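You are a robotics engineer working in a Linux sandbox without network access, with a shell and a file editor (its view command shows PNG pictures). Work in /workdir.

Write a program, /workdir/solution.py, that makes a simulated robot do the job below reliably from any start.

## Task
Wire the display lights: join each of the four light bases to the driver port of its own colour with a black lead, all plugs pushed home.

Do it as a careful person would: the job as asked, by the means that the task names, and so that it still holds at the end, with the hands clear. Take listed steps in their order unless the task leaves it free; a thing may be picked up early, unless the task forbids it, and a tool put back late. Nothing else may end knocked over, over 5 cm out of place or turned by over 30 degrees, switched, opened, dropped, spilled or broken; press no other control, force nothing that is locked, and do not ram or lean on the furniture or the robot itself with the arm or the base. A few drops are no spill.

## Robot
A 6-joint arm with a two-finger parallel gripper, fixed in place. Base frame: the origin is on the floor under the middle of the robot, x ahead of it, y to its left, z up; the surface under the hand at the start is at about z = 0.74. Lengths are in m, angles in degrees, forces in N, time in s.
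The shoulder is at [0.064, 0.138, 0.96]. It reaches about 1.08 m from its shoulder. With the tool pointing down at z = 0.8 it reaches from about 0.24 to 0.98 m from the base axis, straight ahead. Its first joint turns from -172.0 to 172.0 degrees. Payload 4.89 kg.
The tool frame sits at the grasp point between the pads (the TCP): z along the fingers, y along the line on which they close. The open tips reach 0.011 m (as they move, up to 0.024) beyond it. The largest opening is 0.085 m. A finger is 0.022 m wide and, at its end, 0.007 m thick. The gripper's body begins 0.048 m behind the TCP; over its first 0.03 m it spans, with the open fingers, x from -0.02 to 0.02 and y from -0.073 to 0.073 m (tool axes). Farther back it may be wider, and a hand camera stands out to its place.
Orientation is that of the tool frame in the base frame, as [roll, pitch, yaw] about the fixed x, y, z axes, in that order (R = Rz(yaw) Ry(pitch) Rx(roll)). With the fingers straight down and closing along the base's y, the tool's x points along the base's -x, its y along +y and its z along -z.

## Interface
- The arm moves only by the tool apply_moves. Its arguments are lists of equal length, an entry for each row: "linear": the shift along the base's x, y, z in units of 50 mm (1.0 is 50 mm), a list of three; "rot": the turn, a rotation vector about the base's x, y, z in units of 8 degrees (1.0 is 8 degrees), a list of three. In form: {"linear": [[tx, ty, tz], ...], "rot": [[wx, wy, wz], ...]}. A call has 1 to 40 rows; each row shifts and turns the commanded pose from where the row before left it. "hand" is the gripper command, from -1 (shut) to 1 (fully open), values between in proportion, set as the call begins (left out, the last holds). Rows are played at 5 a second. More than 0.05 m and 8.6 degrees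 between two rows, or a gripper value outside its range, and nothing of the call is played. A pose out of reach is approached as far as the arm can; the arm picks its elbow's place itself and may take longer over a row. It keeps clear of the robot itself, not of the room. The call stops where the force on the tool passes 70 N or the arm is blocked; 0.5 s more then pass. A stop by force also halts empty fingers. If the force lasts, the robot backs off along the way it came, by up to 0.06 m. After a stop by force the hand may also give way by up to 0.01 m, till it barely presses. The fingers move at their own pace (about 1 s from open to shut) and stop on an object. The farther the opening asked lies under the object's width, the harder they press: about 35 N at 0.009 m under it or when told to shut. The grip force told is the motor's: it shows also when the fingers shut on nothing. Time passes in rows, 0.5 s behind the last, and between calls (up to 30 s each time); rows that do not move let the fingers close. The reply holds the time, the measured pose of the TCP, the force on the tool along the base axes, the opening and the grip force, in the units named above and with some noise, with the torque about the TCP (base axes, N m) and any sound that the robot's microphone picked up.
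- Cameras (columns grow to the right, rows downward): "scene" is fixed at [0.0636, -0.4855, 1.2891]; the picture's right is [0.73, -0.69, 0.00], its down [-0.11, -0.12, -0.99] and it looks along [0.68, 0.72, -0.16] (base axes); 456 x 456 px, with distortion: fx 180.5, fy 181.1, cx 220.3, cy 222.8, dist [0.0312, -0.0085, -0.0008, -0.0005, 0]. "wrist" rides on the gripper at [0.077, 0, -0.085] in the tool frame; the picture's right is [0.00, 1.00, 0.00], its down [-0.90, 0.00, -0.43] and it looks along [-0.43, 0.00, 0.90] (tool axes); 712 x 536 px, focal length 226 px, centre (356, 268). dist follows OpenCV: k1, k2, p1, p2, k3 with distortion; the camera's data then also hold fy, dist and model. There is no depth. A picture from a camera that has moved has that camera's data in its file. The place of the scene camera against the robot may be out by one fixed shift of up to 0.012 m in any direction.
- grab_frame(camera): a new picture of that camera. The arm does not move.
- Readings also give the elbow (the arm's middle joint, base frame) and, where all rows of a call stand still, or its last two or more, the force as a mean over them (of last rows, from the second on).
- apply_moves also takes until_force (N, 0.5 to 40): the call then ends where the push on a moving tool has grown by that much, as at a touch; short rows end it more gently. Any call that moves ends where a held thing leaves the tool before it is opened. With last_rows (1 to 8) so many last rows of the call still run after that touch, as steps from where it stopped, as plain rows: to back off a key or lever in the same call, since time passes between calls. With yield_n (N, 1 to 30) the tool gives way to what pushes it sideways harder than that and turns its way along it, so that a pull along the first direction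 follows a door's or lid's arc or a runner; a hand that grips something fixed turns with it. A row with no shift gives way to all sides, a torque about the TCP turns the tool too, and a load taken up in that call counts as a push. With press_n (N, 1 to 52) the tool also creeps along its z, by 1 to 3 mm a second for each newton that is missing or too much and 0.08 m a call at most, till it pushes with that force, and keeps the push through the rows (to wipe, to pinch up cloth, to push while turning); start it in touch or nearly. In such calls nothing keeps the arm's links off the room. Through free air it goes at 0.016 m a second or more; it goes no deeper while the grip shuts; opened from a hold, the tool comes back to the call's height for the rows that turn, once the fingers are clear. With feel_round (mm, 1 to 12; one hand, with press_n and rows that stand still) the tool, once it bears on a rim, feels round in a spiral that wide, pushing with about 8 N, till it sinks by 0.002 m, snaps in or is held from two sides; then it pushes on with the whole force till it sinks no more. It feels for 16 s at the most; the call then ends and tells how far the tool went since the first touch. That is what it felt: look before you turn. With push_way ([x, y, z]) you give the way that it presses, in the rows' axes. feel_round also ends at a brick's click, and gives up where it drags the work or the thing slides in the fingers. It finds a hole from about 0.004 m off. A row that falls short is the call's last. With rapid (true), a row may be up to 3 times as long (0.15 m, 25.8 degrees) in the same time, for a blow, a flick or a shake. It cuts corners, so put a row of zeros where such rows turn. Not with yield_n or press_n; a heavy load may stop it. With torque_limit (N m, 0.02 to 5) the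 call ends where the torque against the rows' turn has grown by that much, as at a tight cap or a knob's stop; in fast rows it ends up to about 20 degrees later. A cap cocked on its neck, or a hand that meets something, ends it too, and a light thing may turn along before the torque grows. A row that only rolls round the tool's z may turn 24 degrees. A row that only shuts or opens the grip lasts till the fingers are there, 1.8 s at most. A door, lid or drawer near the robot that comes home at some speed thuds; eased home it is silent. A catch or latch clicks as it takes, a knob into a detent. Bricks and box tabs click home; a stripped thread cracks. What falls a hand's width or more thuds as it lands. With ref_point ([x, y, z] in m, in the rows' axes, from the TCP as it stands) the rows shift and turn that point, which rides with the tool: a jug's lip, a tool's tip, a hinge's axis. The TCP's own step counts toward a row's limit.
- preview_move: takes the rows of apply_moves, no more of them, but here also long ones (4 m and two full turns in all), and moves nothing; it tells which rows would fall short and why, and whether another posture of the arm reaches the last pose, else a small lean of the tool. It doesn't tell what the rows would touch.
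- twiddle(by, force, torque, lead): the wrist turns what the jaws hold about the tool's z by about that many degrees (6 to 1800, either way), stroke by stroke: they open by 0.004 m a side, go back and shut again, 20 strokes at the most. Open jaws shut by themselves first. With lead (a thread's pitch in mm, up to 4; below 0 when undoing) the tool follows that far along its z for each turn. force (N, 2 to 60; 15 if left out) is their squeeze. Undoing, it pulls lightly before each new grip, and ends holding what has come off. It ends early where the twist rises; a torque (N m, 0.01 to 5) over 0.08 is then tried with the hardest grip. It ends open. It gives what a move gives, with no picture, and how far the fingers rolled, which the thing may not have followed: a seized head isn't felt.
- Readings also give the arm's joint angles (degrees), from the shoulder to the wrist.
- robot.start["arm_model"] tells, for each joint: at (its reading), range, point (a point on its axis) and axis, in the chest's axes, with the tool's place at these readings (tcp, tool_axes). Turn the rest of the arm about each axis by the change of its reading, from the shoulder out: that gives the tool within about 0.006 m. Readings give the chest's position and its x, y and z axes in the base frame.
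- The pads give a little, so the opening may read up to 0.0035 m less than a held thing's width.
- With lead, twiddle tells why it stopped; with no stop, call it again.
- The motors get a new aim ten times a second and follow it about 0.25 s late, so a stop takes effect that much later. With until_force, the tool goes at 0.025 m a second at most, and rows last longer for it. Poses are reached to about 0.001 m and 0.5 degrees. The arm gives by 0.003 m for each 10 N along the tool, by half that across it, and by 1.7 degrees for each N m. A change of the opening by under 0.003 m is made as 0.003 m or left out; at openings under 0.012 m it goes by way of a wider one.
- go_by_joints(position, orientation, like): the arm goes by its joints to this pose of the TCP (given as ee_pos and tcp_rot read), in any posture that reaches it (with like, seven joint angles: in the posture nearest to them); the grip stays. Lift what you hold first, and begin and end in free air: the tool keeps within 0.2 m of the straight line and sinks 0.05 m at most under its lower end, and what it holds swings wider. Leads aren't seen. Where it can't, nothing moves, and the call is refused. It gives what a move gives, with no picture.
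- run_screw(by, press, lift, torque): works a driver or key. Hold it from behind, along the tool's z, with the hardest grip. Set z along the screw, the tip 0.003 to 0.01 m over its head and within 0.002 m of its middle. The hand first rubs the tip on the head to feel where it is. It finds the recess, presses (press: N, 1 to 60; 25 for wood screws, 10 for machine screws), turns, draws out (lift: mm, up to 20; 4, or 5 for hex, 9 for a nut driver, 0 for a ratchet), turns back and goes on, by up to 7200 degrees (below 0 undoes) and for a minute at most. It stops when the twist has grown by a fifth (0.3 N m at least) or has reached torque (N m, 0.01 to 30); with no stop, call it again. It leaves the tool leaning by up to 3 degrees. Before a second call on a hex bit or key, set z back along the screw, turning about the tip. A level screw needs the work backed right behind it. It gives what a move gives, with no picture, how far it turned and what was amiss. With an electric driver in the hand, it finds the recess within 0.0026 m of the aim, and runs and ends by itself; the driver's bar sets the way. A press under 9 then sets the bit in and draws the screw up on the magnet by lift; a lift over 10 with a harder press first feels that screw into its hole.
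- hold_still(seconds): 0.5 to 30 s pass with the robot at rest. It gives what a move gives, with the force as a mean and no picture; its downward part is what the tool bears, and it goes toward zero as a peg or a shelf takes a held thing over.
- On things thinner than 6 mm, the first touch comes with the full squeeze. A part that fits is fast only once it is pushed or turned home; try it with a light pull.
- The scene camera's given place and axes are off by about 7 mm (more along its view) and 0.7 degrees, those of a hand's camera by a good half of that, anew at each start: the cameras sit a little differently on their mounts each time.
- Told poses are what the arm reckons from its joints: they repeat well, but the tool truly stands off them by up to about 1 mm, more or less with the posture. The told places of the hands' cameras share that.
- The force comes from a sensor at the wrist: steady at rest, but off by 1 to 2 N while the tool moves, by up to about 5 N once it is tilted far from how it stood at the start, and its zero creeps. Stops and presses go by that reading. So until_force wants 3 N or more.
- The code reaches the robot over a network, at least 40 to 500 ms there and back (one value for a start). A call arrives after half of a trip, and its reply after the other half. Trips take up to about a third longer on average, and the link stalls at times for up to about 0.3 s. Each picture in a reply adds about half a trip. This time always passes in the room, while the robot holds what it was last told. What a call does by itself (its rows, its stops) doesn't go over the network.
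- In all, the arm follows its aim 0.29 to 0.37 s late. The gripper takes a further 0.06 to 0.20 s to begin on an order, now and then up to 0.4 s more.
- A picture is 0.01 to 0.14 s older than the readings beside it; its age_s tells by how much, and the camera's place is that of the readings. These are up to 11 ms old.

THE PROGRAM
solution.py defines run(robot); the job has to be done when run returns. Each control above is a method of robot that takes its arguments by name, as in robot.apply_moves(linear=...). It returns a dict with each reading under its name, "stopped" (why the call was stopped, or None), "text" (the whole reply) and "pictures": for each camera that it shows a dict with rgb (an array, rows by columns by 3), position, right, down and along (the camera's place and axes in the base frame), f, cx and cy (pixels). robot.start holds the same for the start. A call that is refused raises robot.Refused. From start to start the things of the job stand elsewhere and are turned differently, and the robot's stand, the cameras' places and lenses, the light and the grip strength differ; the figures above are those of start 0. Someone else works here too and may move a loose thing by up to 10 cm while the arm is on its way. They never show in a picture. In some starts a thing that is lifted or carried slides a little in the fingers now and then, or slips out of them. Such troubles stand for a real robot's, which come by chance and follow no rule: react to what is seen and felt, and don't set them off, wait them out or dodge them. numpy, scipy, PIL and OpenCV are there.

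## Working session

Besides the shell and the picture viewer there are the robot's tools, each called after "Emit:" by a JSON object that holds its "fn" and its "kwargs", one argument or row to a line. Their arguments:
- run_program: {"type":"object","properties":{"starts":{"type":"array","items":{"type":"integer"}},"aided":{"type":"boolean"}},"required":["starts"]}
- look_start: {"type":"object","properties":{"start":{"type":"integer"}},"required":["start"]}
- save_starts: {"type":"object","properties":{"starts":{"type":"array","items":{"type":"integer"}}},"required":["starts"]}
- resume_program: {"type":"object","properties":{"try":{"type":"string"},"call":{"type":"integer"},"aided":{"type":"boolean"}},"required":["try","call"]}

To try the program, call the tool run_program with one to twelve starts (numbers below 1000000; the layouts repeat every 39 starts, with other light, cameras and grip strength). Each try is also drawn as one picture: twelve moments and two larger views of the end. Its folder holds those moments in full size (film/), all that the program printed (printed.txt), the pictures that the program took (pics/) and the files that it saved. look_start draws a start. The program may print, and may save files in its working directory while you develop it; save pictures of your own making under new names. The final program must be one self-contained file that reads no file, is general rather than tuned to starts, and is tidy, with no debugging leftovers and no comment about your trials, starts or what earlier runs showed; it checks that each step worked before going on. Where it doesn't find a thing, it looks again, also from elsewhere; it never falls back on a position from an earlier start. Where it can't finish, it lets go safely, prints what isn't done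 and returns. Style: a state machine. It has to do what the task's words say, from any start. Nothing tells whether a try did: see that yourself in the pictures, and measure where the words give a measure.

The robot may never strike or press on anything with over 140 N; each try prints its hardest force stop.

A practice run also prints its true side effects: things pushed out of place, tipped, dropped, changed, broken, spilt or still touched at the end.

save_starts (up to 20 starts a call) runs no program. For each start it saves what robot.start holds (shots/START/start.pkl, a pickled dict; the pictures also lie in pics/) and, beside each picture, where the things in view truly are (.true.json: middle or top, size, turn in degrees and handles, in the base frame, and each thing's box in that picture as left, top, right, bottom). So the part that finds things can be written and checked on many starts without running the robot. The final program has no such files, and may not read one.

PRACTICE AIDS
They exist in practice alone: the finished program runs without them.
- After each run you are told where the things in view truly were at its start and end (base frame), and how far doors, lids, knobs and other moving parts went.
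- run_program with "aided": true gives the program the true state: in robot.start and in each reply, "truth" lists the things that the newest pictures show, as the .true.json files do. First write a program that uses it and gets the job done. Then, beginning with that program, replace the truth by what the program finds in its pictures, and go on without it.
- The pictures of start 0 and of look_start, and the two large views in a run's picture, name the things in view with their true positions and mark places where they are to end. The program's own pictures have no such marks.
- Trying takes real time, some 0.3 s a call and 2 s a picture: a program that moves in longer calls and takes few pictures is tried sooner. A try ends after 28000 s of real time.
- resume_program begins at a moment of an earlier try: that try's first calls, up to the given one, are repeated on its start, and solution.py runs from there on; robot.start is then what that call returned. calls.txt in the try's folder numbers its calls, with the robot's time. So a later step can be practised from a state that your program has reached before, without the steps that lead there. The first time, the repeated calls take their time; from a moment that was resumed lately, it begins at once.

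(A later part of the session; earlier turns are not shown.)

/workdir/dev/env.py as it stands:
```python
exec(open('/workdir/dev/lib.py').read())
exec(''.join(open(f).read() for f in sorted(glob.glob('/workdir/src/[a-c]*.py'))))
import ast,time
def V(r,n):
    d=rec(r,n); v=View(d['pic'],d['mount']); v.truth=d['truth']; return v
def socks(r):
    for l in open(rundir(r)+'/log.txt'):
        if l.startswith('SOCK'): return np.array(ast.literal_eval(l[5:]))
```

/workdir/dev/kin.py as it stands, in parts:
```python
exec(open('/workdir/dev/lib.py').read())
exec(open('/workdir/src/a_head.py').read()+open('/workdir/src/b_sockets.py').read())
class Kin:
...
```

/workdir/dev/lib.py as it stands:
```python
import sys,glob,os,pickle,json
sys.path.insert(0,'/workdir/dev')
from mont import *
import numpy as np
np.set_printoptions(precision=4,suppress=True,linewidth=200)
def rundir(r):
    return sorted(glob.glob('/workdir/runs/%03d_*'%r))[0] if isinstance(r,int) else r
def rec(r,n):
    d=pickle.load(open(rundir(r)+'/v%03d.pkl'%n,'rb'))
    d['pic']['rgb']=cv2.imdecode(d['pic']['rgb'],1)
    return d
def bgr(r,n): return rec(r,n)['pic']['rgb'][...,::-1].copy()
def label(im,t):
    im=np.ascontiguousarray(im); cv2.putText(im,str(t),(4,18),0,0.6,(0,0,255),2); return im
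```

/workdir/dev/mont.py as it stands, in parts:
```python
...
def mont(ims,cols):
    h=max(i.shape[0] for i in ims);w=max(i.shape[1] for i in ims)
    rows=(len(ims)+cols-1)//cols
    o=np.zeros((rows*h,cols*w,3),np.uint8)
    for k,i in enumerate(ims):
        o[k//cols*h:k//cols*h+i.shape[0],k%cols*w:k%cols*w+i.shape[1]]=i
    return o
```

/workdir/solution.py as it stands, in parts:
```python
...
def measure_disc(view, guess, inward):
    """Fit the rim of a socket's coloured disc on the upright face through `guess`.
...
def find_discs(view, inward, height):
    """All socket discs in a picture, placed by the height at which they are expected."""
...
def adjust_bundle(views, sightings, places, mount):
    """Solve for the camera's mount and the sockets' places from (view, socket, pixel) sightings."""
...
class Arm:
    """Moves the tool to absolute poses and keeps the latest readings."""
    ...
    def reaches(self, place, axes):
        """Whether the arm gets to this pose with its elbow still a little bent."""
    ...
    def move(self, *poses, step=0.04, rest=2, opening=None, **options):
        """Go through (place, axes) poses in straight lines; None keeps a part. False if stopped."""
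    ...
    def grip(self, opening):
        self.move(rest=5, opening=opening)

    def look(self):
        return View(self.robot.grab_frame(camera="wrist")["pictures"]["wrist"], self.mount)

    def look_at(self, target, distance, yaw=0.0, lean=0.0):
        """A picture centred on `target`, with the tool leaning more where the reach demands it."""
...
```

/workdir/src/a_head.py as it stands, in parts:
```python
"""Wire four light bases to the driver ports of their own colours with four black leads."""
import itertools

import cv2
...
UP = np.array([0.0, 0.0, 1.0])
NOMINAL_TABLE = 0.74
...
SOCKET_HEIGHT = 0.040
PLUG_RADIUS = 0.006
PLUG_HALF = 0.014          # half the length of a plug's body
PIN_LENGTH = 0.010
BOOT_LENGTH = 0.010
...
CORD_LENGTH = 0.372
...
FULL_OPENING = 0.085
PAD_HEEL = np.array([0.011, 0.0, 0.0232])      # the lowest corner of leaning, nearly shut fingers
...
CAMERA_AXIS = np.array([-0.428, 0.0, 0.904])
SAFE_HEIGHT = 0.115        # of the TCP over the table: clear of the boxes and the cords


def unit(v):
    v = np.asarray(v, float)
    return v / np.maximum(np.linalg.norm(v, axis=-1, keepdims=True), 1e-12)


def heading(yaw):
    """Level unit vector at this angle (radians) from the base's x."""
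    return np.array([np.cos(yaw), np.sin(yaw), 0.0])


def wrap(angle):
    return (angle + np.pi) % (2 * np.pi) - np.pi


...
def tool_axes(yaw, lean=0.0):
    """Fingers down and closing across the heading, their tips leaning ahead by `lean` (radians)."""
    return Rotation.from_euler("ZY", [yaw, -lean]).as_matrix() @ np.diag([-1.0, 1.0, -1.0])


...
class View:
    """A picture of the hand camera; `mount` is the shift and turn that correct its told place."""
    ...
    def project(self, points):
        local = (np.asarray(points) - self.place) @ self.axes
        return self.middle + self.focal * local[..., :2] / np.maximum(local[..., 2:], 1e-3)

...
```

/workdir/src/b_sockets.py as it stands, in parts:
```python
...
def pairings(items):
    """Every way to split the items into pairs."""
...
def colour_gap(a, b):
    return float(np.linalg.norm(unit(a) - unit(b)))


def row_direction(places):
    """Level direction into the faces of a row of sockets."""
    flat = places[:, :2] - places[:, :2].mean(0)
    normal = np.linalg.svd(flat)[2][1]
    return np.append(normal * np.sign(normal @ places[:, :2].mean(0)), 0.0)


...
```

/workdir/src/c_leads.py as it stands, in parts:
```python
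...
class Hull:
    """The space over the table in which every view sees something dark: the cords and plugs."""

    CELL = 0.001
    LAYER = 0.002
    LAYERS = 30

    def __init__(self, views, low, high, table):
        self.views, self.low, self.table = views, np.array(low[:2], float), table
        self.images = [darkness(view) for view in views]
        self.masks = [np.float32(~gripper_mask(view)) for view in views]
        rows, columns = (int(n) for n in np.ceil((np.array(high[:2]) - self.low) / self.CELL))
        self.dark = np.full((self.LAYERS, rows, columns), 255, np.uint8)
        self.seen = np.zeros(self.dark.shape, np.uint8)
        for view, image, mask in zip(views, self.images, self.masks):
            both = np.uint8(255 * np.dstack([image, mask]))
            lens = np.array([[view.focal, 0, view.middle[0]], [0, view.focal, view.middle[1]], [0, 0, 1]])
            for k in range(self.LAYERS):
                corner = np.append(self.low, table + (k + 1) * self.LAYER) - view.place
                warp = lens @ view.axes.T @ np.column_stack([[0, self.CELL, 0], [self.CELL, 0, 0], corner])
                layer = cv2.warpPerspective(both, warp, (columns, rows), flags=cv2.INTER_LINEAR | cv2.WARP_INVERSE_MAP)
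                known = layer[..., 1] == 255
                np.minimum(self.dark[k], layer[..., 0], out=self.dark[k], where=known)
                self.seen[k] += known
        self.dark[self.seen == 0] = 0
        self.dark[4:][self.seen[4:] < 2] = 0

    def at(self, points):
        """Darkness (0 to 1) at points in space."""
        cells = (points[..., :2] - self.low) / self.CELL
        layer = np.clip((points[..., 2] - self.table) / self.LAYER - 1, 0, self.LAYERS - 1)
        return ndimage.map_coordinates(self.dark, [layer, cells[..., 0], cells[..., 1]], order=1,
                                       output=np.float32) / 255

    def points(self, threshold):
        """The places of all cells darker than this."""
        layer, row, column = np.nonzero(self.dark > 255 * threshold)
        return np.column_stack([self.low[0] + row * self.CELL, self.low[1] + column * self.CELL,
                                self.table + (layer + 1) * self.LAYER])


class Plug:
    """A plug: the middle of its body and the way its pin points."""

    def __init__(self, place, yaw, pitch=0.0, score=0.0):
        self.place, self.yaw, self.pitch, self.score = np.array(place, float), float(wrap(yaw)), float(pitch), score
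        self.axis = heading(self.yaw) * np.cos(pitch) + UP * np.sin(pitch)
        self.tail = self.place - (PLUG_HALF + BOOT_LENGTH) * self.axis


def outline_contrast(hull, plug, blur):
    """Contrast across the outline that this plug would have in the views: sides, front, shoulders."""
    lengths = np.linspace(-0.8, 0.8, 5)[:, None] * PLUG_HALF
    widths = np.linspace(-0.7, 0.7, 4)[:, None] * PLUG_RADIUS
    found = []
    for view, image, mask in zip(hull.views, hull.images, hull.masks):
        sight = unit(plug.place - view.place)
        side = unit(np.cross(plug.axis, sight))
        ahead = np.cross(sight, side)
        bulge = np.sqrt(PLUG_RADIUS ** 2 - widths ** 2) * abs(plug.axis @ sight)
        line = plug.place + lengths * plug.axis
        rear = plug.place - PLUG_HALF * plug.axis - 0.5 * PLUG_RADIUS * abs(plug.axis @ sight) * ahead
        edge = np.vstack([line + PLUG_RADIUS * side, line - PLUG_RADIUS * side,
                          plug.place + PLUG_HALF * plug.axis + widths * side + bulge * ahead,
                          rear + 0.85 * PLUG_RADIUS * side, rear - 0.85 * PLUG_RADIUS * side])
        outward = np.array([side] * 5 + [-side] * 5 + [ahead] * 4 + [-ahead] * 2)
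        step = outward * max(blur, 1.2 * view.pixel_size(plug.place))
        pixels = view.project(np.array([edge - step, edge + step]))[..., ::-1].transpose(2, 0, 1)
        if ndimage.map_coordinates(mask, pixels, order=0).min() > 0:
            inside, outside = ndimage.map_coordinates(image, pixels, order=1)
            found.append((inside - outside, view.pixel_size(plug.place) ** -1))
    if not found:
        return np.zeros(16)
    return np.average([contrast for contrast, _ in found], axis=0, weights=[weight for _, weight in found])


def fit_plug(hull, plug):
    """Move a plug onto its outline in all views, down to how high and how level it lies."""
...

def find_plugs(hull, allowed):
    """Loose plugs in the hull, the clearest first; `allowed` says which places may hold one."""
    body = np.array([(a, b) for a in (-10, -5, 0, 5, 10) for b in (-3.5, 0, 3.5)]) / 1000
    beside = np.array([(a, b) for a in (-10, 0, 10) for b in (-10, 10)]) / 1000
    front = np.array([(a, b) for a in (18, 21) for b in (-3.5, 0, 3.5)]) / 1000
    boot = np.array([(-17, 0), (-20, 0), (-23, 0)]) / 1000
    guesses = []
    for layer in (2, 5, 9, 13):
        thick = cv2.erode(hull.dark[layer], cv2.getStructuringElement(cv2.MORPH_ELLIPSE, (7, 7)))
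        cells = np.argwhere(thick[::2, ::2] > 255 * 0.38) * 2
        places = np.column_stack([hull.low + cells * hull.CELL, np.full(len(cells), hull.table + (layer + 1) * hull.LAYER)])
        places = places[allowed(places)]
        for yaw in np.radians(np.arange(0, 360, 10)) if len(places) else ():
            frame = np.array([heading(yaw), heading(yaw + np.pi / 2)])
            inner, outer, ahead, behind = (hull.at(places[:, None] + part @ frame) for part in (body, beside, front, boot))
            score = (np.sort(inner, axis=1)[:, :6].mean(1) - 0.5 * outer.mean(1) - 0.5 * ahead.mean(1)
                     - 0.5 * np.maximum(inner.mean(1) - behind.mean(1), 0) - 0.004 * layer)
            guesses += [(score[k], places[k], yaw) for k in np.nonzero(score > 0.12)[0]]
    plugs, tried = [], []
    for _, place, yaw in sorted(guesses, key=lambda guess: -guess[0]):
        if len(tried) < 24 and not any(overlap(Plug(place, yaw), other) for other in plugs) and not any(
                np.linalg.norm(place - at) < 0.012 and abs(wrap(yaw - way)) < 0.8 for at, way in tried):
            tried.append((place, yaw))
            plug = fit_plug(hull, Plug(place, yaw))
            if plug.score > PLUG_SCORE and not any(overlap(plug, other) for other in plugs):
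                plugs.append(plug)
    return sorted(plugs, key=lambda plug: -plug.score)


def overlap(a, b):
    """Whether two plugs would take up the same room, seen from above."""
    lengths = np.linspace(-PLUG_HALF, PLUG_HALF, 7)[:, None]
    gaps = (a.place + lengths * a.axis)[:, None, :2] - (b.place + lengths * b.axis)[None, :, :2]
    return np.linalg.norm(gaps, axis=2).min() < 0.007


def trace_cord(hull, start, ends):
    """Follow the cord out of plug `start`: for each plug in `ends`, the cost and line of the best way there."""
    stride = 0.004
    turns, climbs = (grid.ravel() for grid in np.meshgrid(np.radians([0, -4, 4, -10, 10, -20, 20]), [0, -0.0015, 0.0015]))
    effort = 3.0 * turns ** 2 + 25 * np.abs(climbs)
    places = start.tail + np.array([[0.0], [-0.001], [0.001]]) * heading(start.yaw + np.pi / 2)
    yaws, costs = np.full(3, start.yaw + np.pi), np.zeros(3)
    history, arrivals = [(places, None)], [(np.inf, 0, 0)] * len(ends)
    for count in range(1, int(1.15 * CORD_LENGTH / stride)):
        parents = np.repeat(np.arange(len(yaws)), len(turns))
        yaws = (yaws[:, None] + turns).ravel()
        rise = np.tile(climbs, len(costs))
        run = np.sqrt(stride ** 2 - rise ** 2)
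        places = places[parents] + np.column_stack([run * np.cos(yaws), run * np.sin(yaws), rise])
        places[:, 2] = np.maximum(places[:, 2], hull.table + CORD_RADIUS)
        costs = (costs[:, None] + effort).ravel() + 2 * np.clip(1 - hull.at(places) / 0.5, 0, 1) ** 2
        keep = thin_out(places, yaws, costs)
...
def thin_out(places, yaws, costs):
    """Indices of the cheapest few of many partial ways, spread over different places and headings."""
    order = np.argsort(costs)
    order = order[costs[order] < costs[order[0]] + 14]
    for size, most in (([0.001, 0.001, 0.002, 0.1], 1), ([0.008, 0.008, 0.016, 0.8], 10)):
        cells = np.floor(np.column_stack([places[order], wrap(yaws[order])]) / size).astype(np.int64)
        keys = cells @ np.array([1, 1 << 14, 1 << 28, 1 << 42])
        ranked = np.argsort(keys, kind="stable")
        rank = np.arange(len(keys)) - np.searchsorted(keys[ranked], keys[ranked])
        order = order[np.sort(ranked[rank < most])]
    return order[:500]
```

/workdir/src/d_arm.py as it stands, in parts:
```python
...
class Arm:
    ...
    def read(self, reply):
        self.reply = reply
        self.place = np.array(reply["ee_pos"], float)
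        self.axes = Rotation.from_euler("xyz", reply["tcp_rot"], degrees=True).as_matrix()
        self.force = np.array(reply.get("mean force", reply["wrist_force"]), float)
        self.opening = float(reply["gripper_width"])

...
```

```bash
cd /workdir; python3 - <<'E'
import re
p='src/c_leads.py'; s=open(p).read()
s=s.replace("LAYERS = 30","LAYERS = 40")
a=s.index("class Plug:"); b=s.index("def outline_contrast")
s=s[:a]+'''class Plug:
    """A plug: the middle of its body, the way its pin points, and its socket if it sits in one."""

    def __init__(self, place, yaw, pitch=0.0, score=0.0, socket=None):
        self.place, self.yaw, self.pitch = np.array(place, float), float(wrap(yaw)), float(pitch)
        self.score, self.socket = score, socket
        self.axis = heading(self.yaw) * np.cos(pitch) + UP * np.sin(pitch)
        self.tail = self.place - (PLUG_HALF + BOOT_LENGTH) * self.axis
        self.cord = None


'''+s[b:]
a=s.index("def find_plugs"); b=s.index("def overlap")
s=s[:a]+'''def find_plugs(hull, allowed):
    """What may be loose plugs in the hull, the clearest first; `allowed` says which places may hold one."""
    body = np.array([(a, b) for a in (-10, -5, 0, 5, 10) for b in (-3.5, 0, 3.5)]) / 1000
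    beside = np.array([(a, b) for a in (-10, 0, 10) for b in (-10, 10)]) / 1000
    front = np.array([(a, b) for a in (18, 21) for b in (-3.5, 0, 3.5)]) / 1000
    boot = np.array([(-17, 0), (-20, 0), (-23, 0)]) / 1000
    guesses = []
    for layer in (2, 4, 7, 11, 15):
        thick = cv2.erode(hull.dark[layer], cv2.getStructuringElement(cv2.MORPH_ELLIPSE, (7, 7)))
        cells = np.argwhere(thick[::2, ::2] > 255 * 0.24) * 2
        places = np.column_stack([hull.low + cells * hull.CELL, np.full(len(cells), hull.height(layer))])
        places = places[allowed(places)]
        for yaw in np.radians(np.arange(0, 360, 10)) if len(places) else ():
            frame = np.array([heading(yaw), heading(yaw + np.pi / 2)])
            inner, outer, ahead, behind = (np.minimum(hull.at(places[:, None] + part @ frame) / 0.45, 1)
                                           for part in (body, beside, front, boot))
            score = (np.sort(inner, axis=1)[:, :8].mean(1) - 0.4 * outer.mean(1) - 0.4 * ahead.mean(1)
                     - 0.5 * (1 - behind.mean(1)) - 0.008 * layer)
            guesses += [(score[k], places[k], yaw) for k in np.nonzero(score > 0.15)[0]]
    plugs, tried = [], []
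    for _, place, yaw in sorted(guesses, key=lambda guess: -guess[0]):
        guess = Plug(place, yaw)
        if len(tried) == 40 or any(alike(guess, other) for other in tried) or any(
                other.score > CLEAR_SCORE and overlap(guess, other) for other in plugs):
            continue
        tried.append(guess)
        plug = fit_plug(hull, guess)
        if plug.score > FAINT_SCORE and allowed(plug.place):
            plugs.append(plug)
    kept = []
    for plug in sorted(plugs, key=lambda plug: -plug.score):
        if not any(alike(plug, other) or other.score > CLEAR_SCORE and overlap(plug, other) for other in kept):
            kept.append(plug)
    return kept[:12]


def alike(a, b):
    return np.linalg.norm(a.place - b.place) < 0.012 and abs(wrap(a.yaw - b.yaw)) < 0.6


'''+s[b:]
s=s.replace('''    def at(self, points):''','''    def height(self, layer):
        return self.table + (layer + 1) * self.LAYER

    def at(self, points):''')
s=s.replace("np.append(self.low, table + (k + 1) * self.LAYER)","np.append(self.low, self.height(k))")
s=s.replace('''        return np.column_stack([self.low[0] + row * self.CELL, self.low[1] + column * self.CELL,
                                self.table + (layer + 1) * self.LAYER])''','''        return np.column_stack([self.low[0] + row * self.CELL, self.low[1] + column * self.CELL, self.height(layer)])''')
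s=s.replace('''    turns, climbs = (grid.ravel() for grid in np.meshgrid(np.radians([0, -4, 4, -10, 10, -20, 20]), [0, -0.0015, 0.0015]))
''','''    turns, climbs = (grid.ravel() for grid in np.meshgrid(np.radians([0, -4, 4, -10, 10, -22, 22]),
                                                          [0, -0.001, 0.001, -0.0028, 0.0028]))
''')
s=s.replace("int(1.15 * CORD_LENGTH / stride)","int(1.08 * CORD_LENGTH / stride)")
s+='''

class Lead:
    """Two plugs on one cord; `cost` tells how badly the pictures fit, `margin` how much worse any other reading."""

    def __init__(self, ends, cost):
        self.ends, self.cost, self.margin = ends, cost, 0.0
        self.loose = [plug for plug in ends if plug.socket is None]
        self.sockets = [plug.socket for plug in ends if plug.socket is not None]

    def other(self, plug):
        return self.ends[self.ends[0] is plug]


def find_leads(hull, plugs):
    """Pair the plugs into at most four leads, in the way that explains the cords best."""
    ways = [trace_cord(hull, plug, plugs) for plug in plugs]
    options = []
    for a, b in itertools.combinations(range(len(plugs)), 2):
        low, high = sorted([ways[a][b][0], ways[b][a][0]])
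        cost = low + 0.3 * min(high - low, 20) + sum(80 * max(CLEAR_SCORE - plugs[k].score, 0) for k in (a, b))
        if cost < WORST_TRACE and not overlap(plugs[a], plugs[b]):
            options.append((cost, a, b))
    options = sorted(options)[:24]
    clash = [[a is b or overlap(a, b) and min(a.score, b.score) < CLEAR_SCORE for b in plugs] for a in plugs]
    readings = [(sum(WORST_TRACE - cost for cost, _, _ in chosen), chosen)
                for count in range(5) for chosen in itertools.combinations(options, count)
                if not any(clash[a][b] for one, two in itertools.combinations(chosen, 2)
                           for a in one[1:] for b in two[1:])]
    best, chosen = max(readings)
    leads = []
    for option in chosen:
        cost, a, b = option
        line = ways[a][b][1] if ways[a][b][0] < ways[b][a][0] else ways[b][a][1][::-1]
        plugs[a].cord, plugs[b].cord = line, line[::-1]
        leads.append(Lead((plugs[a], plugs[b]), cost))
        leads[-1].margin = best - max(worth for worth, others in readings if option not in others)
    return leads
'''
open(p,'w').write(s)
p='src/a_head.py'; s=open(p).read()
s=re.sub(r"CORD_LENGTH = .*\nPLUG_SCORE.*\n",'''CORD_LENGTH = 0.372        # from boot to boot
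BOX_HEIGHT = 0.070

# What the pictures must show.
CLEAR_SCORE = 0.30         # contrast along the outline of a plug that is beyond doubt
FAINT_SCORE = 0.12         # the least that is worth tracing
WORST_TRACE = 90.0         # cost of a traced cord from which on it is not believed
SURE_MARGIN = 8.0          # by how much a pairing must beat every other
''',s)
s=s.replace("import itertools\n","import enum\nimport itertools\n")
open(p,'w').write(s)
E
cat >> src/b_sockets.py <<'E'


class Row:
    """The row of eight sockets: their places, which two share a colour, and the way into their faces."""

    def __init__(self, places, colours):
        self.places = places
        self.middle = places.mean(0)
        self.inward = row_direction(places)
        self.across = np.cross(UP, self.inward)
        self.yaw = float(np.arctan2(self.inward[1], self.inward[0]))
        self.table = self.middle[2] - SOCKET_HEIGHT
        self.pairs = min(pairings(list(range(len(places)))),
                         key=lambda pairs: sum(colour_gap(colours[a], colours[b]) for a, b in pairs))
        self.mate = {a: b for pair in self.pairs for a, b in (pair, pair[::-1])}

    def depth(self, points):
        """How far points lie in front of the faces."""
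        return (self.middle - points) @ self.inward

    def spot(self, depth, side, height=0.0):
        return self.middle - depth * self.inward + side * self.across + (height - SOCKET_HEIGHT) * UP

    def arch(self, pair):
        """The curve, seen from above, in which a lead will hang between two sockets."""
        a, b = (self.places[k] - (2 * PLUG_HALF + BOOT_LENGTH) * self.inward for k in pair)
        t = np.linspace(0, 1, 40)[:, None]
        curves = [a + (b - a) * (3 - 2 * t) * t ** 2 - 3 * reach * t * (1 - t) * self.inward
                  for reach in np.arange(0.02, 0.26, 0.005)]
        return min(curves, key=lambda curve: abs(np.linalg.norm(np.diff(curve, axis=0), axis=1).sum()
                                                 - 0.97 * CORD_LENGTH))[:, :2]
E
python3 - <<'E'
exec(open('/workdir/dev/env.py').read())
ims=[]
for r,n in (('runs/007_start11',87),('runs/007_start27',67),('runs/007_start7',7),('runs/007_start3',47)):
    S=socks(r);o=S.mean(0)
    col=np.eye(4)[[0,1,0,2,1,3,2,3]]
    row=Row(S,col)
    vs=[V(r,n+k) for k in range(3)]
    t=time.time()
    H=Hull(vs,o-[0.42,0.45,0],o+[0,0.45,0],row.table)
    P=find_plugs(H,lambda p:row.depth(p)>0.008);t1=time.time()-t
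    seated=[Plug(s-0.014*row.inward,row.yaw,0,1,k) for k,s in enumerate(S) if H.at(s-np.linspace(0.006,0.034,8)[:,None]*row.inward).mean()>0.33]
    L=find_leads(H,seated+P)
    print(r,[round(p.score,2) for p in P],[p.socket for p in seated],[(l.sockets,round(l.cost,1),round(l.margin,1)) for l in L],t1,time.time()-t)
    top=cv2.cvtColor(H.dark.max(0),cv2.COLOR_GRAY2BGR)
    px=lambda q:np.int32((q[...,:2]-H.low)[...,::-1]*1000)
    for l,c in zip(L,[(0,0,255),(0,255,0),(255,100,0),(0,255,255)]): cv2.polylines(top,[px(l.ends[0].cord)],0,c,1)
    for pr in row.pairs: cv2.polylines(top,[px(row.arch(pr))],0,(255,0,255),1)
    ims.append(top[100:,50:850])
cv2.imwrite('dev/v.png',mont(ims,2))
E
```

```text
runs/007_start11 [0.48, 0.16, 0.14, 0.14, 0.13, 0.13] [0, 1, 2, 3, 4, 5, 6, 7] [([0, 2], 3.8, 1.2), ([5, 7], 3.8, 86.2), ([1, 4], 4.7, 1.5), ([3, 6], 4.9, 1.5)] 2.8699371814727783 8.400739431381226
runs/007_start27 [0.46, 0.42, 0.37, 0.36, 0.27, 0.17, 0.15, 0.14, 0.13, 0.13] [0, 1, 2, 3, 4, 6] [([], 1.2, 70.8), ([1, 4], 3.8, 2.7), ([3, 6], 7.7, 2.7), ([0], 46.9, 43.1)] 2.913649797439575 9.872382402420044
runs/007_start7 [0.51, 0.49, 0.48, 0.45, 0.42, 0.37, 0.31, 0.29, 0.16, 0.12, 0.12] [] [([], 1.4, 10.9), ([], 1.5, 52.4), ([], 2.2, 51.6), ([], 2.6, 10.9)] 2.154541015625 6.203105688095093
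runs/007_start3 [0.43, 0.43, 0.41, 0.39, 0.3, 0.29, 0.26, 0.19, 0.18, 0.16, 0.12] [0, 1, 2, 4] [([], 1.2, 28.9), ([], 1.4, 57.8), ([0, 2], 3.7, 0.9), ([1, 4], 4.5, 10.0)] 2.3325672149658203 7.957852602005005
```

View /workdir/dev/v.png

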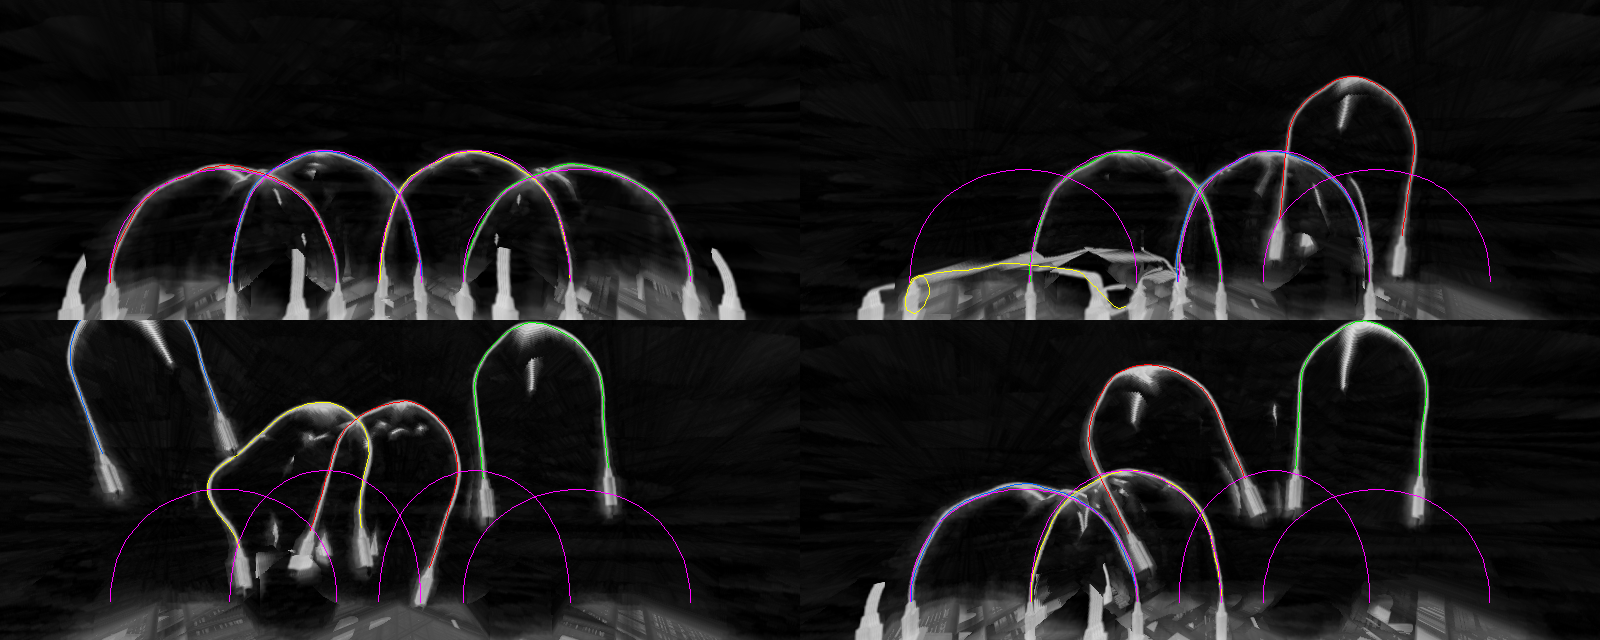

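```bash
cd /workdir; python3 - <<'E'
p='src/c_leads.py'; s=open(p).read()
s=s.replace("effort = 3.0 * turns ** 2 + 25 * np.abs(climbs)","effort = 15 * turns ** 2 + 25 * np.abs(climbs)")
s=s.replace("costs[order[0]] + 14]","costs[order[0]] + 22]")
open(p,'w').write(s)
p='src/a_head.py'; s=open(p).read()
s=s.replace('''SAFE_HEIGHT = 0.115 ''','''HAND_CORNERS = np.array([(x, side * y, z) for side in (-1, 1) for x, y, z in (
    (-0.011, 0.019, 0.023), (0.011, 0.019, 0.023), (-0.014, 0.030, -0.015), (0.014, 0.030, -0.015),
    (-0.020, 0.065, -0.048), (0.020, 0.065, -0.048), (0.095, 0.025, -0.070))])
GUARD = 6.0                # force (N) that ends a move which should meet nothing
SAFE_HEIGHT = 0.115 ''')
open(p,'w').write(s)
E
cat > src/e_job.py <<'E'


# ---------------------------------------------------------------------------------------------
# Planning
# ---------------------------------------------------------------------------------------------
def grasp_pose(heel, yaw, lean):
    """The pose of the tool that has the heel of its fingers at this place."""
    axes = tool_axes(yaw, lean)
    return heel - axes @ PAD_HEEL, axes


def plug_grasp(plug, lean):
    """The pose in which the fingers hold a plug by the rear of its body."""
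    return grasp_pose(plug.place - 0.012 * heading(plug.yaw) - PLUG_RADIUS * UP, plug.yaw, lean)


def clear_of_boxes(row, place, axes):
    """Whether the hand can come to this pose along its own axis without meeting the boxes."""
    corners = np.vstack([place + HAND_CORNERS @ axes.T - back * axes[:, 2] for back in (0, 0.025, 0.05)])
    return bool(np.all((row.depth(corners) > 0.005) | (corners[:, 2] > row.table + BOX_HEIGHT + 0.01)))


def in_frame(points, place, yaw, lean, table):
    """Points as lengths along a leaning approach to `place`, distances to its side, and heights."""
    height = points[:, 2] - table
    along = (points - place) @ heading(yaw)
    return along + height * np.tan(lean), along, np.abs((points - place) @ heading(yaw + np.pi / 2)), height


def crowding(points, plug, lean, table):
    """How many dark cells lie where the fingers come down beside a plug, or where it is to be lifted."""
    slanted, along, side, height = in_frame(points, plug.place, plug.yaw, lean, table)
    itself = (side < 0.0085) & (height < 0.021)
    fingers = (slanted > -0.018) & (slanted < 0.016) & (side < 0.021)
    over = (along > -0.02) & (along < 0.03) & (side < 0.013) & (height > 0.009)
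    return int(np.sum((fingers | over) & ~itself))


def choose_lead(row, leads, pairs):
    """The lead and the two sockets to do next, so that finished leads hang clear of the plugs that wait."""
    arches = {pair: row.arch(pair) for pair in pairs}
    ends = {lead: sorted(lead.ends, key=lambda plug: plug.place @ row.across) for lead in leads}
    travel = {(lead, pair): sum(np.sum((plug.place - row.places[k]) ** 2) for plug, k in zip(ends[lead], pair))
              for lead in leads for pair in pairs}
    cover = {(lead, pair): sum(np.exp(-(np.linalg.norm(arches[pair] - plug.place[:2], axis=1).min() / 0.035) ** 4)
                               for plug in lead.ends) for lead in leads for pair in pairs}

    def trouble(steps):
        return (sum(6 * travel[step] for step in steps)
                + sum(cover[later, pair] for (_, pair), (later, _) in itertools.combinations(steps, 2)))

    count = min(len(leads), len(pairs))
    lead, pair = min((list(zip(order, colours)) for order in itertools.permutations(leads, count)
                      for colours in itertools.permutations(pairs, count)), key=trouble)[0]
    return lead, list(zip(ends[lead], pair))


def tow_goal(row, hull, lead, plug, index):
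    """Where to draw the point `index` of a plug's cord, so that the plug trails onto open ground."""
    cord, anchor = plug.cord, lead.other(plug)
    free = np.uint8(hull.dark.max(0) < 255 * DARK)
    itself = np.vstack([plug.place + (PLUG_HALF + PIN_LENGTH) * plug.axis, cord[:index + 1]])
    cv2.polylines(free, [np.int32((itself[:, :2] - hull.low)[:, ::-1] / hull.CELL)], False, 1, 20)
    room = cv2.distanceTransform(free, cv2.DIST_L2, 5) * hull.CELL
    pinch = cord[index]
    lengths = np.concatenate([[0], np.cumsum(np.linalg.norm(np.diff(cord, axis=0), axis=1))])
    trail = lengths[index] + PLUG_HALF + BOOT_LENGTH

    def worth(goal):
        way = unit((plug.place - goal) * [1, 1, 0])
        body = goal + (trail + np.array([[-0.025], [0.0], [0.025]])) * way
        cells = ((body[:, :2] - hull.low) / hull.CELL).T
        gap = ndimage.map_coordinates(room, cells, order=0).min()
        moved = np.linalg.norm((plug.place - goal)[:2]) - trail
        taut = anchor.socket is not None and (np.linalg.norm(goal - anchor.tail)
                                              > 0.9 * (lengths[-1] - lengths[index]))
        astray = row.depth(goal) > 0.34 or row.depth(body[1]) < 0.06 or abs((goal - row.middle) @ row.across) > 0.42
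        return (min(gap, 0.035) - 0.06 * np.linalg.norm(goal - pinch) - 0.02 * (1 - way @ row.inward)
                - max(0.03 - moved, 0) - taut - astray)

    return max((pinch - distance * heading(row.yaw + turn) for distance in np.arange(0.03, 0.2, 0.02)
                for turn in np.radians(np.arange(-100, 101, 10))), key=worth)


# ---------------------------------------------------------------------------------------------
# The job
# ---------------------------------------------------------------------------------------------
State = enum.Enum("State", "FIND_SOCKETS CALIBRATE SURVEY PLAN INSPECT TOW PICK CARRY INSERT "
                           "RELEASE PUT_BACK FINISH END")


class Wiring:
    """The state machine: each state is the method of its name, and returns the next state."""

    def __init__(self, robot):
        self.arm = Arm(robot)
        self.visits = dict.fromkeys(State, 0)
        self.discs = self.row = self.hull = None
        self.leads, self.filled = [], set()
        self.lead = self.plug = self.socket = None
        self.lean = self.hold = self.picked_at = None
        self.awkward = []

    def run(self):
        state = State.FIND_SOCKETS
        while state is not State.END:
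            self.visits[state] += 1
            if self.visits[state] > MOST_VISITS:
                state = State.FINISH
            state = getattr(self, state.name.lower())()

    # -- Finding things ------------------------------------------------------------------------
    def find_sockets(self):
        """Look along the table until all eight coloured discs are in one picture."""
        arm = self.arm
        x, y, yaw, lean = SEARCH_POSES[(self.visits[State.FIND_SOCKETS] - 1) % len(SEARCH_POSES)]
        arm.move(([x, y, NOMINAL_TABLE + 0.26], tool_axes(np.radians(yaw), np.radians(lean))), opening=FULL_OPENING)
        view = arm.look()
        discs = find_discs(view, heading(0), NOMINAL_TABLE + SOCKET_HEIGHT)
        if 0 < len(discs) < 8:
            view = arm.look_at(np.mean([disc["place"] for disc in discs], axis=0), 0.32, 0.0, np.radians(30))
            discs = find_discs(view, heading(0), NOMINAL_TABLE + SOCKET_HEIGHT)
        if len(discs) != 8:
            return State.FIND_SOCKETS
        self.discs = view, sorted(discs, key=lambda disc: disc["place"][1])
        return State.CALIBRATE

    def calibrate(self):
        """See the discs from several sides, and solve for their places and the camera's mount together."""
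        arm = self.arm
        view, discs = self.discs
        places = np.array([disc["place"] for disc in discs])
        colours = [[disc["colour"]] for disc in discs]
        row = Row(places, [disc["colour"] for disc in discs])
        views, sightings = [view], [(view, k, view.project(place)) for k, place in enumerate(places)]
        for side, distance, turn, lean in CALIBRATION_VIEWS:
            view = arm.look_at(row.spot(0, side, 0.06), distance, row.yaw + np.radians(turn), np.radians(lean))
            views.append(view)
            for k, place in enumerate(places):
                disc = measure_disc(view, place, row.inward)
                if disc:
                    sightings.append((view, k, view.project(disc["place"])))
                    colours[k].append(disc["colour"])
            arm.mount, places, error = adjust_bundle(views, sightings, places, arm.mount)
        if error > 0.6 or min(map(len, colours)) < 3:
            return State.FIND_SOCKETS
        self.row = Row(places, [np.median(seen, axis=0) for seen in colours])
        arm.table = self.row.table
        return State.SURVEY

    def survey(self):
        """See the whole table, from other places each time: which sockets are filled, how the leads lie."""
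        arm, row = self.arm, self.row
        count = self.visits[State.SURVEY]
        shift, turn = 0.03 * np.sin(2.4 * count), np.radians(8) * np.cos(1.7 * count)
        way = 1 if (arm.place - row.middle) @ row.across < 0 else -1
        views = [arm.look_at(row.spot(depth, way * side + shift), distance, row.yaw + turn, np.radians(lean))
                 for depth, side, distance, lean in SURVEY_VIEWS]
        corners = np.array([row.spot(depth, side) for depth in (0, 0.46) for side in (-0.55, 0.55)])
        self.hull = hull = Hull(views, corners.min(0), corners.max(0), row.table)
        body = np.linspace(0.008, 0.034, 8)[:, None] * row.inward
        self.filled = {k for k in self.filled if hull.at(row.places[k] - body).mean() > DARK}
        seated = [Plug(row.places[k] - PLUG_HALF * row.inward, row.yaw, score=1.0, socket=k) for k in self.filled]

        def loose_at(points):
            return (row.depth(points) > 0.004) & np.all(
                [np.linalg.norm(points - plug.place, axis=-1) > 0.018 for plug in seated], axis=0)

        whole = [plug for plug in seated if row.mate[plug.socket] in self.filled]
        self.leads = find_leads(hull, [plug for plug in seated if plug not in whole] + find_plugs(hull, loose_at))
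        return State.PLAN

    def plan(self):
        """Choose the next plug and its socket: a lead that is begun is finished first."""
        row = self.row
        if len(self.filled) == len(row.places):
            return State.FINISH
        begun = [lead for lead in self.leads if len(lead.loose) == 1]
        fresh = [lead for lead in self.leads if len(lead.loose) == 2]
        pairs = [pair for pair in row.pairs if not self.filled & set(pair)]
        if begun:
            self.lead = max(begun, key=lambda lead: lead.margin)
            self.plug, self.socket = self.lead.loose[0], row.mate[self.lead.sockets[0]]
        elif fresh and pairs:
            self.lead, steps = choose_lead(row, fresh, pairs)
            self.plug, self.socket = min(steps, key=lambda step: np.linalg.norm(
                self.lead.other(step[0]).place - row.places[step[1]]))
        else:
            return State.SURVEY
        return State.INSPECT

    def inspect(self):
        """Look at the plug closely: is it still there, and can the fingers take it where it lies?"""
        arm, row, plug = self.arm, self.row, self.plug
        leans = [lean for lean in np.radians([20, 24, 28, 32]) if self.can_plug_in(lean)]
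        if not leans or any(alike(plug, other) for other in self.awkward):
            return State.TOW
        self.lean = leans[0]
        views = [arm.look_at(plug.place + side * row.across + ahead * row.inward, 0.2, row.yaw, np.radians(lean))
                 for ahead, side, lean in CLOSE_VIEWS]
        place, axes = plug_grasp(plug, self.lean)
        arm.move((place - 0.1 * axes[:, 2], axes))
        views.append(arm.look())
        hull = Hull(views, plug.place - 0.08, plug.place + 0.08, row.table)
        seen = fit_plug(hull, plug)
        if seen.score < FAINT_SCORE or not alike(seen, plug):
            return State.SURVEY
        seen.cord = plug.cord
        self.crowd = crowding(hull.points(DARK), seen, self.lean, row.table)
        if self.crowd > 25 or seen.place[2] - row.table > PLUG_RADIUS + 0.0025:
            return State.TOW
        self.plug = seen
        return State.PICK

    def can_plug_in(self, lean):
        arm, row = self.arm, self.row
        grasp = plug_grasp(self.plug, lean)
        home = plug_grasp(Plug(row.places[self.socket] - 0.008 * row.inward, row.yaw), lean)
        return (abs(wrap(self.plug.yaw - row.yaw)) < np.radians(100) and clear_of_boxes(row, *grasp)
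                and arm.reaches(*grasp) and arm.reaches(*home))

    # -- Handling ------------------------------------------------------------------------------
    def take(self, place, axes, opening):
        """Come down to a grasp on the table and shut. The height of the table as felt, or None."""
        arm = self.arm
        arm.move((place - 0.1 * axes[:, 2], axes), opening=opening, rest=4)
        if not arm.move((place - 0.006 * axes[:, 2], axes), step=0.01, rest=0, until_force=GUARD):
            return None
        arm.move((place + 0.004 * axes[:, 2], axes), step=0.0007, rest=0, until_force=4)
        felt = (arm.place + arm.axes @ PAD_HEEL)[2]
        if felt > self.row.table + 0.0027:
            return None
        arm.move((arm.place + 0.0012 * UP, axes))
        arm.grip(0.0)
        return felt

    def withdraw(self, opening=0.022):
        """Let go and lift the hand out; where a cord holds it back, slip out to one side."""
        arm, row = self.arm, self.row
        arm.grip(opening)
        for aside, force in (((0, 0), GUARD), ((0.03, 0), GUARD), ((0.02, 0.03), GUARD), ((0.02, -0.06), GUARD),
                             ((0.02, 0.03), 15), ((0, 0), 25)):
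            if any(aside):
                arm.move((arm.place - aside[0] * row.inward + aside[1] * row.across, None), until_force=force)
            rise = row.table + SAFE_HEIGHT + 0.01 - arm.place[2]
            if rise < 0.01 or arm.move((arm.place + rise * UP, None), step=0.01, until_force=force):
                return

    def tow(self):
        """Pinch the cord of a plug that cannot be taken where it lies, and draw the plug to open ground."""
        arm, row, cord = self.arm, self.row, self.plug.cord
        points = self.hull.points(DARK)
        points = points[np.linalg.norm(points - self.plug.place, axis=1) < 0.3]
        spots = []
        for index in range(5, min(len(cord) - 8, 62), 2):
            along = cord[index + 2] - cord[index - 2]
            yaw = row.yaw + wrap(2 * (np.arctan2(along[1], along[0]) - row.yaw)) / 2
            slanted, _, side, height = in_frame(points, cord[index], yaw, 0.0, row.table)
            crowd = np.sum((np.abs(slanted) < 0.016) & (side < 0.018) & ((side > 0.005) | (height > 0.014)))
            spots.append((crowd + 2e4 * max(cord[index, 2] - row.table - 0.005, 0) + 0.5 * index, index, yaw))
        for _, index, yaw in sorted(spots)[self.visits[State.TOW] % 2:]:
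            heel = np.append(cord[index, :2], row.table)
            poses = [grasp_pose(heel - 0.011 * np.cos(3 * lean) * heading(yaw), yaw, lean)
                     for lean in np.radians([0, 10, 20, 30])]
            poses = [pose for pose in poses if clear_of_boxes(row, *pose) and arm.reaches(*pose)]
            if poses:
                break
        else:
            return State.SURVEY
        if self.take(*poses[0], opening=0.014) is not None and 0.0008 < arm.opening < 0.006:
            shift = tow_goal(row, self.hull, self.lead, self.plug, index) - cord[index]
            low = arm.aim
            arm.move((low + 0.012 * UP, None), (low + 0.012 * UP + shift, None), step=0.01, until_force=GUARD)
            arm.move((np.append(arm.place[:2], low[2] + 0.002), None), step=0.005, until_force=GUARD)
        self.withdraw(0.014)
        return State.SURVEY

    def pick(self):
        """Take the plug by its body, and work out where it sits in the hand."""
        arm, plug = self.arm, self.plug
        level = Plug(np.append(plug.place[:2], self.row.table + PLUG_RADIUS), plug.yaw)
        felt = self.take(*plug_grasp(level, self.lean), opening=0.02)
        if felt is None or not self.holds_plug():
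            self.awkward.append(plug)
            self.withdraw()
            return State.SURVEY
        middle = np.append(plug.place[:2], min(felt, self.row.table + 0.001) + PLUG_RADIUS)
        self.hold = arm.axes.T @ (middle - arm.place) * [1, 0, 1]
        self.picked_at = arm.aim, arm.aim_axes
        return State.CARRY

    def holds_plug(self):
        return abs(self.arm.opening - 2 * PLUG_RADIUS + 0.0005) < 0.0015

    def carry(self):
        """Lift the plug over the cords and bring it in line with its socket, the pin just short of the face."""
        arm, row = self.arm, self.row
        axes = tool_axes(row.yaw, self.lean)
        ready = row.places[self.socket] - (PLUG_HALF + PIN_LENGTH + 0.004) * row.inward - axes @ self.hold
        back = ready - 0.008 * row.inward
        arrived = arm.move((arm.aim + 0.065 * UP, None), (back + 0.03 * UP, axes), (back, axes), (ready, axes),
                           step=0.008, until_force=GUARD)
        if not self.holds_plug():
            self.withdraw()
            return State.SURVEY
        if not arrived:
            self.awkward.append(self.plug)
            return State.PUT_BACK
        arm.move((2 * arm.aim - arm.place, None))
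        return State.INSERT

    def gap(self):
        """How far the held plug still is from home, if it has not slid in the fingers."""
        arm = self.arm
        return (self.row.places[self.socket] - arm.place - arm.axes @ self.hold) @ self.row.inward - PLUG_HALF

    def insert(self):
        """Feel that the pin enters, then push until the plug snaps home."""
        arm, row = self.arm, self.row
        axes = arm.aim_axes
        arm.move((arm.aim + 0.02 * row.inward, None), step=0.001, rest=0, until_force=5)
        self.first = self.gap()
        snapped = "snap" in arm.reply["text"]
        if self.gap() > PIN_LENGTH - 0.0015:
            arm.move((arm.place - 0.008 * row.inward, axes))
            return State.PUT_BACK
        if not snapped:
            arm.move((arm.place + (self.gap() + 0.01) * row.inward, axes), step=0.001, rest=0, until_force=30)
            snapped = "snap" in arm.reply["text"]
        self.snapped = snapped
        arm.move((arm.place - 0.001 * row.inward, axes))
        return State.RELEASE

    def release(self):
        self.filled.add(self.socket)
        self.withdraw()
        return State.SURVEY

    def put_back(self):
        """Lay the held plug down where it was taken from."""
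        arm = self.arm
        place, axes = self.picked_at
        over = place + 0.065 * UP
        arm.move((np.append(arm.place[:2], over[2]), None), (over, axes), step=0.008, until_force=GUARD)
        arm.move((np.append(arm.place[:2], place[2] + 0.001), None), step=0.005, until_force=4)
        self.withdraw()
        return State.SURVEY

    def finish(self):
        """Take the hand away, and tell what is not done."""
        arm, row = self.arm, self.row
        arm.move((arm.place * [0.85, 0.85, 0] + (arm.table + 0.25) * UP, None))
        if row is None:
            print("Not done: the eight sockets were not found.")
        elif len(self.filled) < len(row.places):
            print(f"Not done: only {len(self.filled)} of the {len(row.places)} plugs are home.")
        else:
            print("All four leads are plugged in.")
        return State.END


def run(robot):
    Wiring(robot).run()
E
python3 - <<'E'
p='/workdir/src/a_head.py'; s=open(p).read()
s=s.replace('''CLEAR_SCORE =''','''DARK = 0.33                # how much darker than its surroundings a cord or plug is at least
CLEAR_SCORE =''')
s=s.replace('''

def unit(v):''','''
# Where to look from (m, degrees).
SEARCH_POSES = ((0.60, 0.14, 0, 35), (0.55, -0.10, 0, 35), (0.55, 0.35, 0, 35), (0.45, 0.10, 0, 25),
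                (0.70, 0.10, 0, 40), (0.50, 0.00, -30, 35), (0.50, 0.25, 30, 35))     # x, y, yaw, lean
CALIBRATION_VIEWS = ((0, 0.26, 0, 25), (-0.17, 0.22, 25, 30), (-0.15, 0.20, -20, 0), (0, 0.17, 0, 0),
                     (0.15, 0.20, 20, 0), (0.17, 0.22, -25, 30))                      # side, distance, turn, lean
SURVEY_VIEWS = ((0.10, -0.26, 0.29, -20), (0.03, -0.19, 0.30, 20), (0.10, -0.04, 0.29, -20), (0.03, 0.04, 0.30, 20),
                (0.10, 0.17, 0.29, -20), (0.03, 0.27, 0.30, 20))                      # depth, side, distance, lean
CLOSE_VIEWS = ((0.03, -0.11, -5), (0.06, 0.0, -20), (0.03, 0.11, -5))                 # ahead, side, lean
MOST_VISITS = 40           # to any one state


def unit(v):''',1)
open(p,'w').write(s)
E
cat > dev/dbg.py <<'E'


import pickle,sys,time
np.set_printoptions(precision=4,suppress=True,linewidth=200)
_LOG=open('log.txt','w')
def log(*a):
    print(*a,file=_LOG,flush=True)
_mv=Arm.move
def _move(s,*p,**k):
    r=_mv(s,*p,**k)
    t=s.reply
    extra=[l for l in t['text'].split('\n') if l.split(':')[0] not in ('clock','ee_pos','tcp_rot','wrist_force','mean force','ft_torque','gripper_width','grip_force','joint angles','elbow',"joints allow a turn about the tool's z of",'chest position','chest axes')]
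    log('  mv',sys._getframe(1).f_code.co_name,'t',t['clock'],'goal',None if not p or p[-1][0] is None else np.array(p[-1][0]),k,'pos',s.place,t['tcp_rot'],'F',s.force,'T',t['ft_torque'],'w',s.opening,t['grip_force'],extra)
    return r
Arm.move=_move
_N=[0]; _TR={}
def _look(s):
    o=s.robot.grab_frame(camera='wrist')
    p=dict(o['pictures']['wrist']); v=View(p,s.mount)
    p['rgb']=cv2.imencode('.png',p['rgb'])[1]
    pickle.dump(dict(pic=p,mount=s.mount,truth=o.get('truth'),place=s.place,axes=s.axes,opening=s.opening),open('v%03d.pkl'%_N[0],'wb'))
    v.truth=o.get('truth'); v.n=_N[0]; _N[0]+=1
    return v
Arm.look=_look
def _pl(p): return None if p is None else '(%.4f %.4f %.4f y%d p%d s%.2f k%s)'%(*p.place,np.degrees(p.yaw),np.degrees(p.pitch),p.score,p.socket)
def _wrap(name):
    f=getattr(Wiring,name)
    def g(w):
        n0=_N[0];t0=time.process_time()
        log('>',name.upper())
        r=f(w)
        x=''
        if name=='calibrate' and w.row is not None: log('SOCK',w.row.places.tolist()); x=str(w.row.pairs)+str(w.arm.mount)
        if name=='survey':
            x='filled %s '%sorted(w.filled)+' '.join('[%s %s c%.1f m%.1f]'%(_pl(l.ends[0]),_pl(l.ends[1]),l.cost,l.margin) for l in w.leads)
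            pickle.dump(dict(first=n0,last=_N[0],filled=sorted(w.filled),leads=[dict(ends=[(p.place,p.yaw,p.score,p.socket) for p in l.ends],cost=l.cost,margin=l.margin,cord=l.ends[0].cord) for l in w.leads]),open('s%03d.pkl'%n0,'wb'))
        if name in('plan','inspect','tow','pick'): x='%s -> %s'%(_pl(w.plug),w.socket)
        for key in ('crowd','first','snapped','note'):
            if hasattr(w,key): x+=' %s=%s'%(key,np.round(getattr(w,key),4) if key!='note' else w.note); delattr(w,key)
        log('<',name.upper(),r.name,'v%d-%d'%(n0,_N[0]-1),'cpu%.1f'%(time.process_time()-t0),x)
        return r
    setattr(Wiring,name,g)
for _s in State:
    if _s.name!='END': _wrap(_s.name.lower())
E
cat > dev/build.sh <<'E'
#!/bin/bash
cd /workdir
cat src/[a-e]_*.py > solution.py
if [ "$1" != clean ]; then cat dev/dbg.py $@ >> solution.py; fi
python3 -m py_compile solution.py && echo built
E
chmod +x dev/build.sh; dev/build.sh
python3 - <<'E'
import numpy as np
print(np.all([],axis=0), (np.array([True,False])&np.all([],axis=0)))
E
df -h /workdir | tail -1; du -sh runs
```

```text
built
True [ True False]
/dev/vda        252G  1.9G   80G   3% /
406M	runs
```

Emit:
{"fn": "run_program", "kwargs": {
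  "starts": [27,7],
  "aided": true
}}

```text
start 27: the program crashed; ended at 98 s after 44 calls; force stops 0; side effects: ld lead a b is still touched; picture: runs/008_start27/film.png
truly, at the start (base frame, m): black lead middle [0.593, 0.302, 0.742]; lead plug middle [0.709, 0.349, 0.746], turned -97.0 degrees; lead plug middle [0.693, 0.226, 0.746], turned -97.0 degrees; black lead middle [0.529, 0.087, 0.742]; lead plug middle [0.615, 0.172, 0.746], turned -76.0 degrees; lead plug middle [0.656, 0.056, 0.746], turned -78.0 degrees; black lead middle [0.547, 0.067, 0.743]; lead plug middle [0.657, 0.123, 0.746], turned -94.0 degrees; lead plug middle [0.654, -0.001, 0.746], turned -92.0 degrees; black lead middle [0.553, -0.168, 0.742]; lead plug middle [0.644, -0.081, 0.746], turned -76.0 degrees; lead plug middle [0.674, -0.202, 0.746], turned -76.0 degrees
truly, at the end (base frame, m): black lead middle [0.627, 0.276, 0.751]; lead plug middle [0.709, 0.35, 0.746], turned -97.0 degrees; lead plug middle [0.756, 0.213, 0.78], turned -90.0 degrees; black lead middle [0.529, 0.087, 0.742]; lead plug middle [0.615, 0.172, 0.746], turned -76.0 degrees; lead plug middle [0.656, 0.056, 0.746], turned -78.0 degrees; black lead middle [0.547, 0.067, 0.743]; lead plug middle [0.657, 0.123, 0.746], turned -94.0 degrees; black lead middle [0.553, -0.168, 0.742]
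Traceback (most recent call last):
  File "solution.py", line 972, in run
    Wiring(robot).run()
    ~~~~~~~~~~~~~~~~~^^
  File "solution.py", line 719, in run
    state = getattr(self, state.name.lower())()
  File "solution.py", line 1011, in g
    if hasattr(w,key): x+=' %s=%s'%(key,np.round(getattr(w,key),4) if key!='note' else w.note); delattr(w,key)
                                        ~~~~~~~~^^^^^^^^^^^^^^^^^^
numpy._core._exceptions._UFuncOutputCastingError: Cannot cast ufunc 'multiply' output from dtype('float64') to dtype('bool') with casting rule 'same_kind'

start 7: the program crashed; ended at 82 s after 44 calls; force stops 0; side effects: ld lead a b is still touched; picture: runs/008_start7/film.png
truly, at the start (base frame, m): black lead middle [0.568, 0.337, 0.742]; lead plug middle [0.67, 0.41, 0.746], turned -84.0 degrees; lead plug middle [0.682, 0.286, 0.746], turned -84.0 degrees; black lead middle [0.646, 0.196, 0.742]; lead plug middle [0.769, 0.223, 0.746], turned -107.0 degrees; lead plug middle [0.733, 0.105, 0.746], turned -107.0 degrees; black lead middle [0.641, 0.093, 0.743]; lead plug middle [0.731, 0.165, 0.746], turned -81.0 degrees; lead plug middle [0.751, 0.043, 0.746], turned -81.0 degrees; black lead middle [0.533, -0.069, 0.742]; lead plug middle [0.615, 0.027, 0.746], turned -70.0 degrees; lead plug middle [0.657, -0.09, 0.746], turned -70.0 degrees
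truly, at the end (base frame, m): black lead middle [0.647, 0.296, 0.751]; lead plug middle [0.673, 0.412, 0.746], turned -64.0 degrees; lead plug middle [0.805, 0.263, 0.779], turned -90.0 degrees; black lead middle [0.646, 0.196, 0.742]; lead plug middle [0.769, 0.223, 0.746], turned -107.0 degrees; lead plug middle [0.733, 0.105, 0.746], turned -107.0 degrees; black lead middle [0.641, 0.093, 0.743]; lead plug middle [0.731, 0.165, 0.746], turned -81.0 degrees; lead plug middle [0.751, 0.043, 0.746], turned -81.0 degrees; black lead middle [0.533, -0.069, 0.742]
Traceback (most recent call last):
  File "solution.py", line 972, in run
    Wiring(robot).run()
    ~~~~~~~~~~~~~~~~~^^
  File "solution.py", line 719, in run
    state = getattr(self, state.name.lower())()
  File "solution.py", line 1011, in g
    if hasattr(w,key): x+=' %s=%s'%(key,np.round(getattr(w,key),4) if key!='note' else w.note); delattr(w,key)
                                        ~~~~~~~~^^^^^^^^^^^^^^^^^^
numpy._core._exceptions._UFuncOutputCastingError: Cannot cast ufunc 'multiply' output from dtype('float64') to dtype('bool') with casting rule 'same_kind'
```

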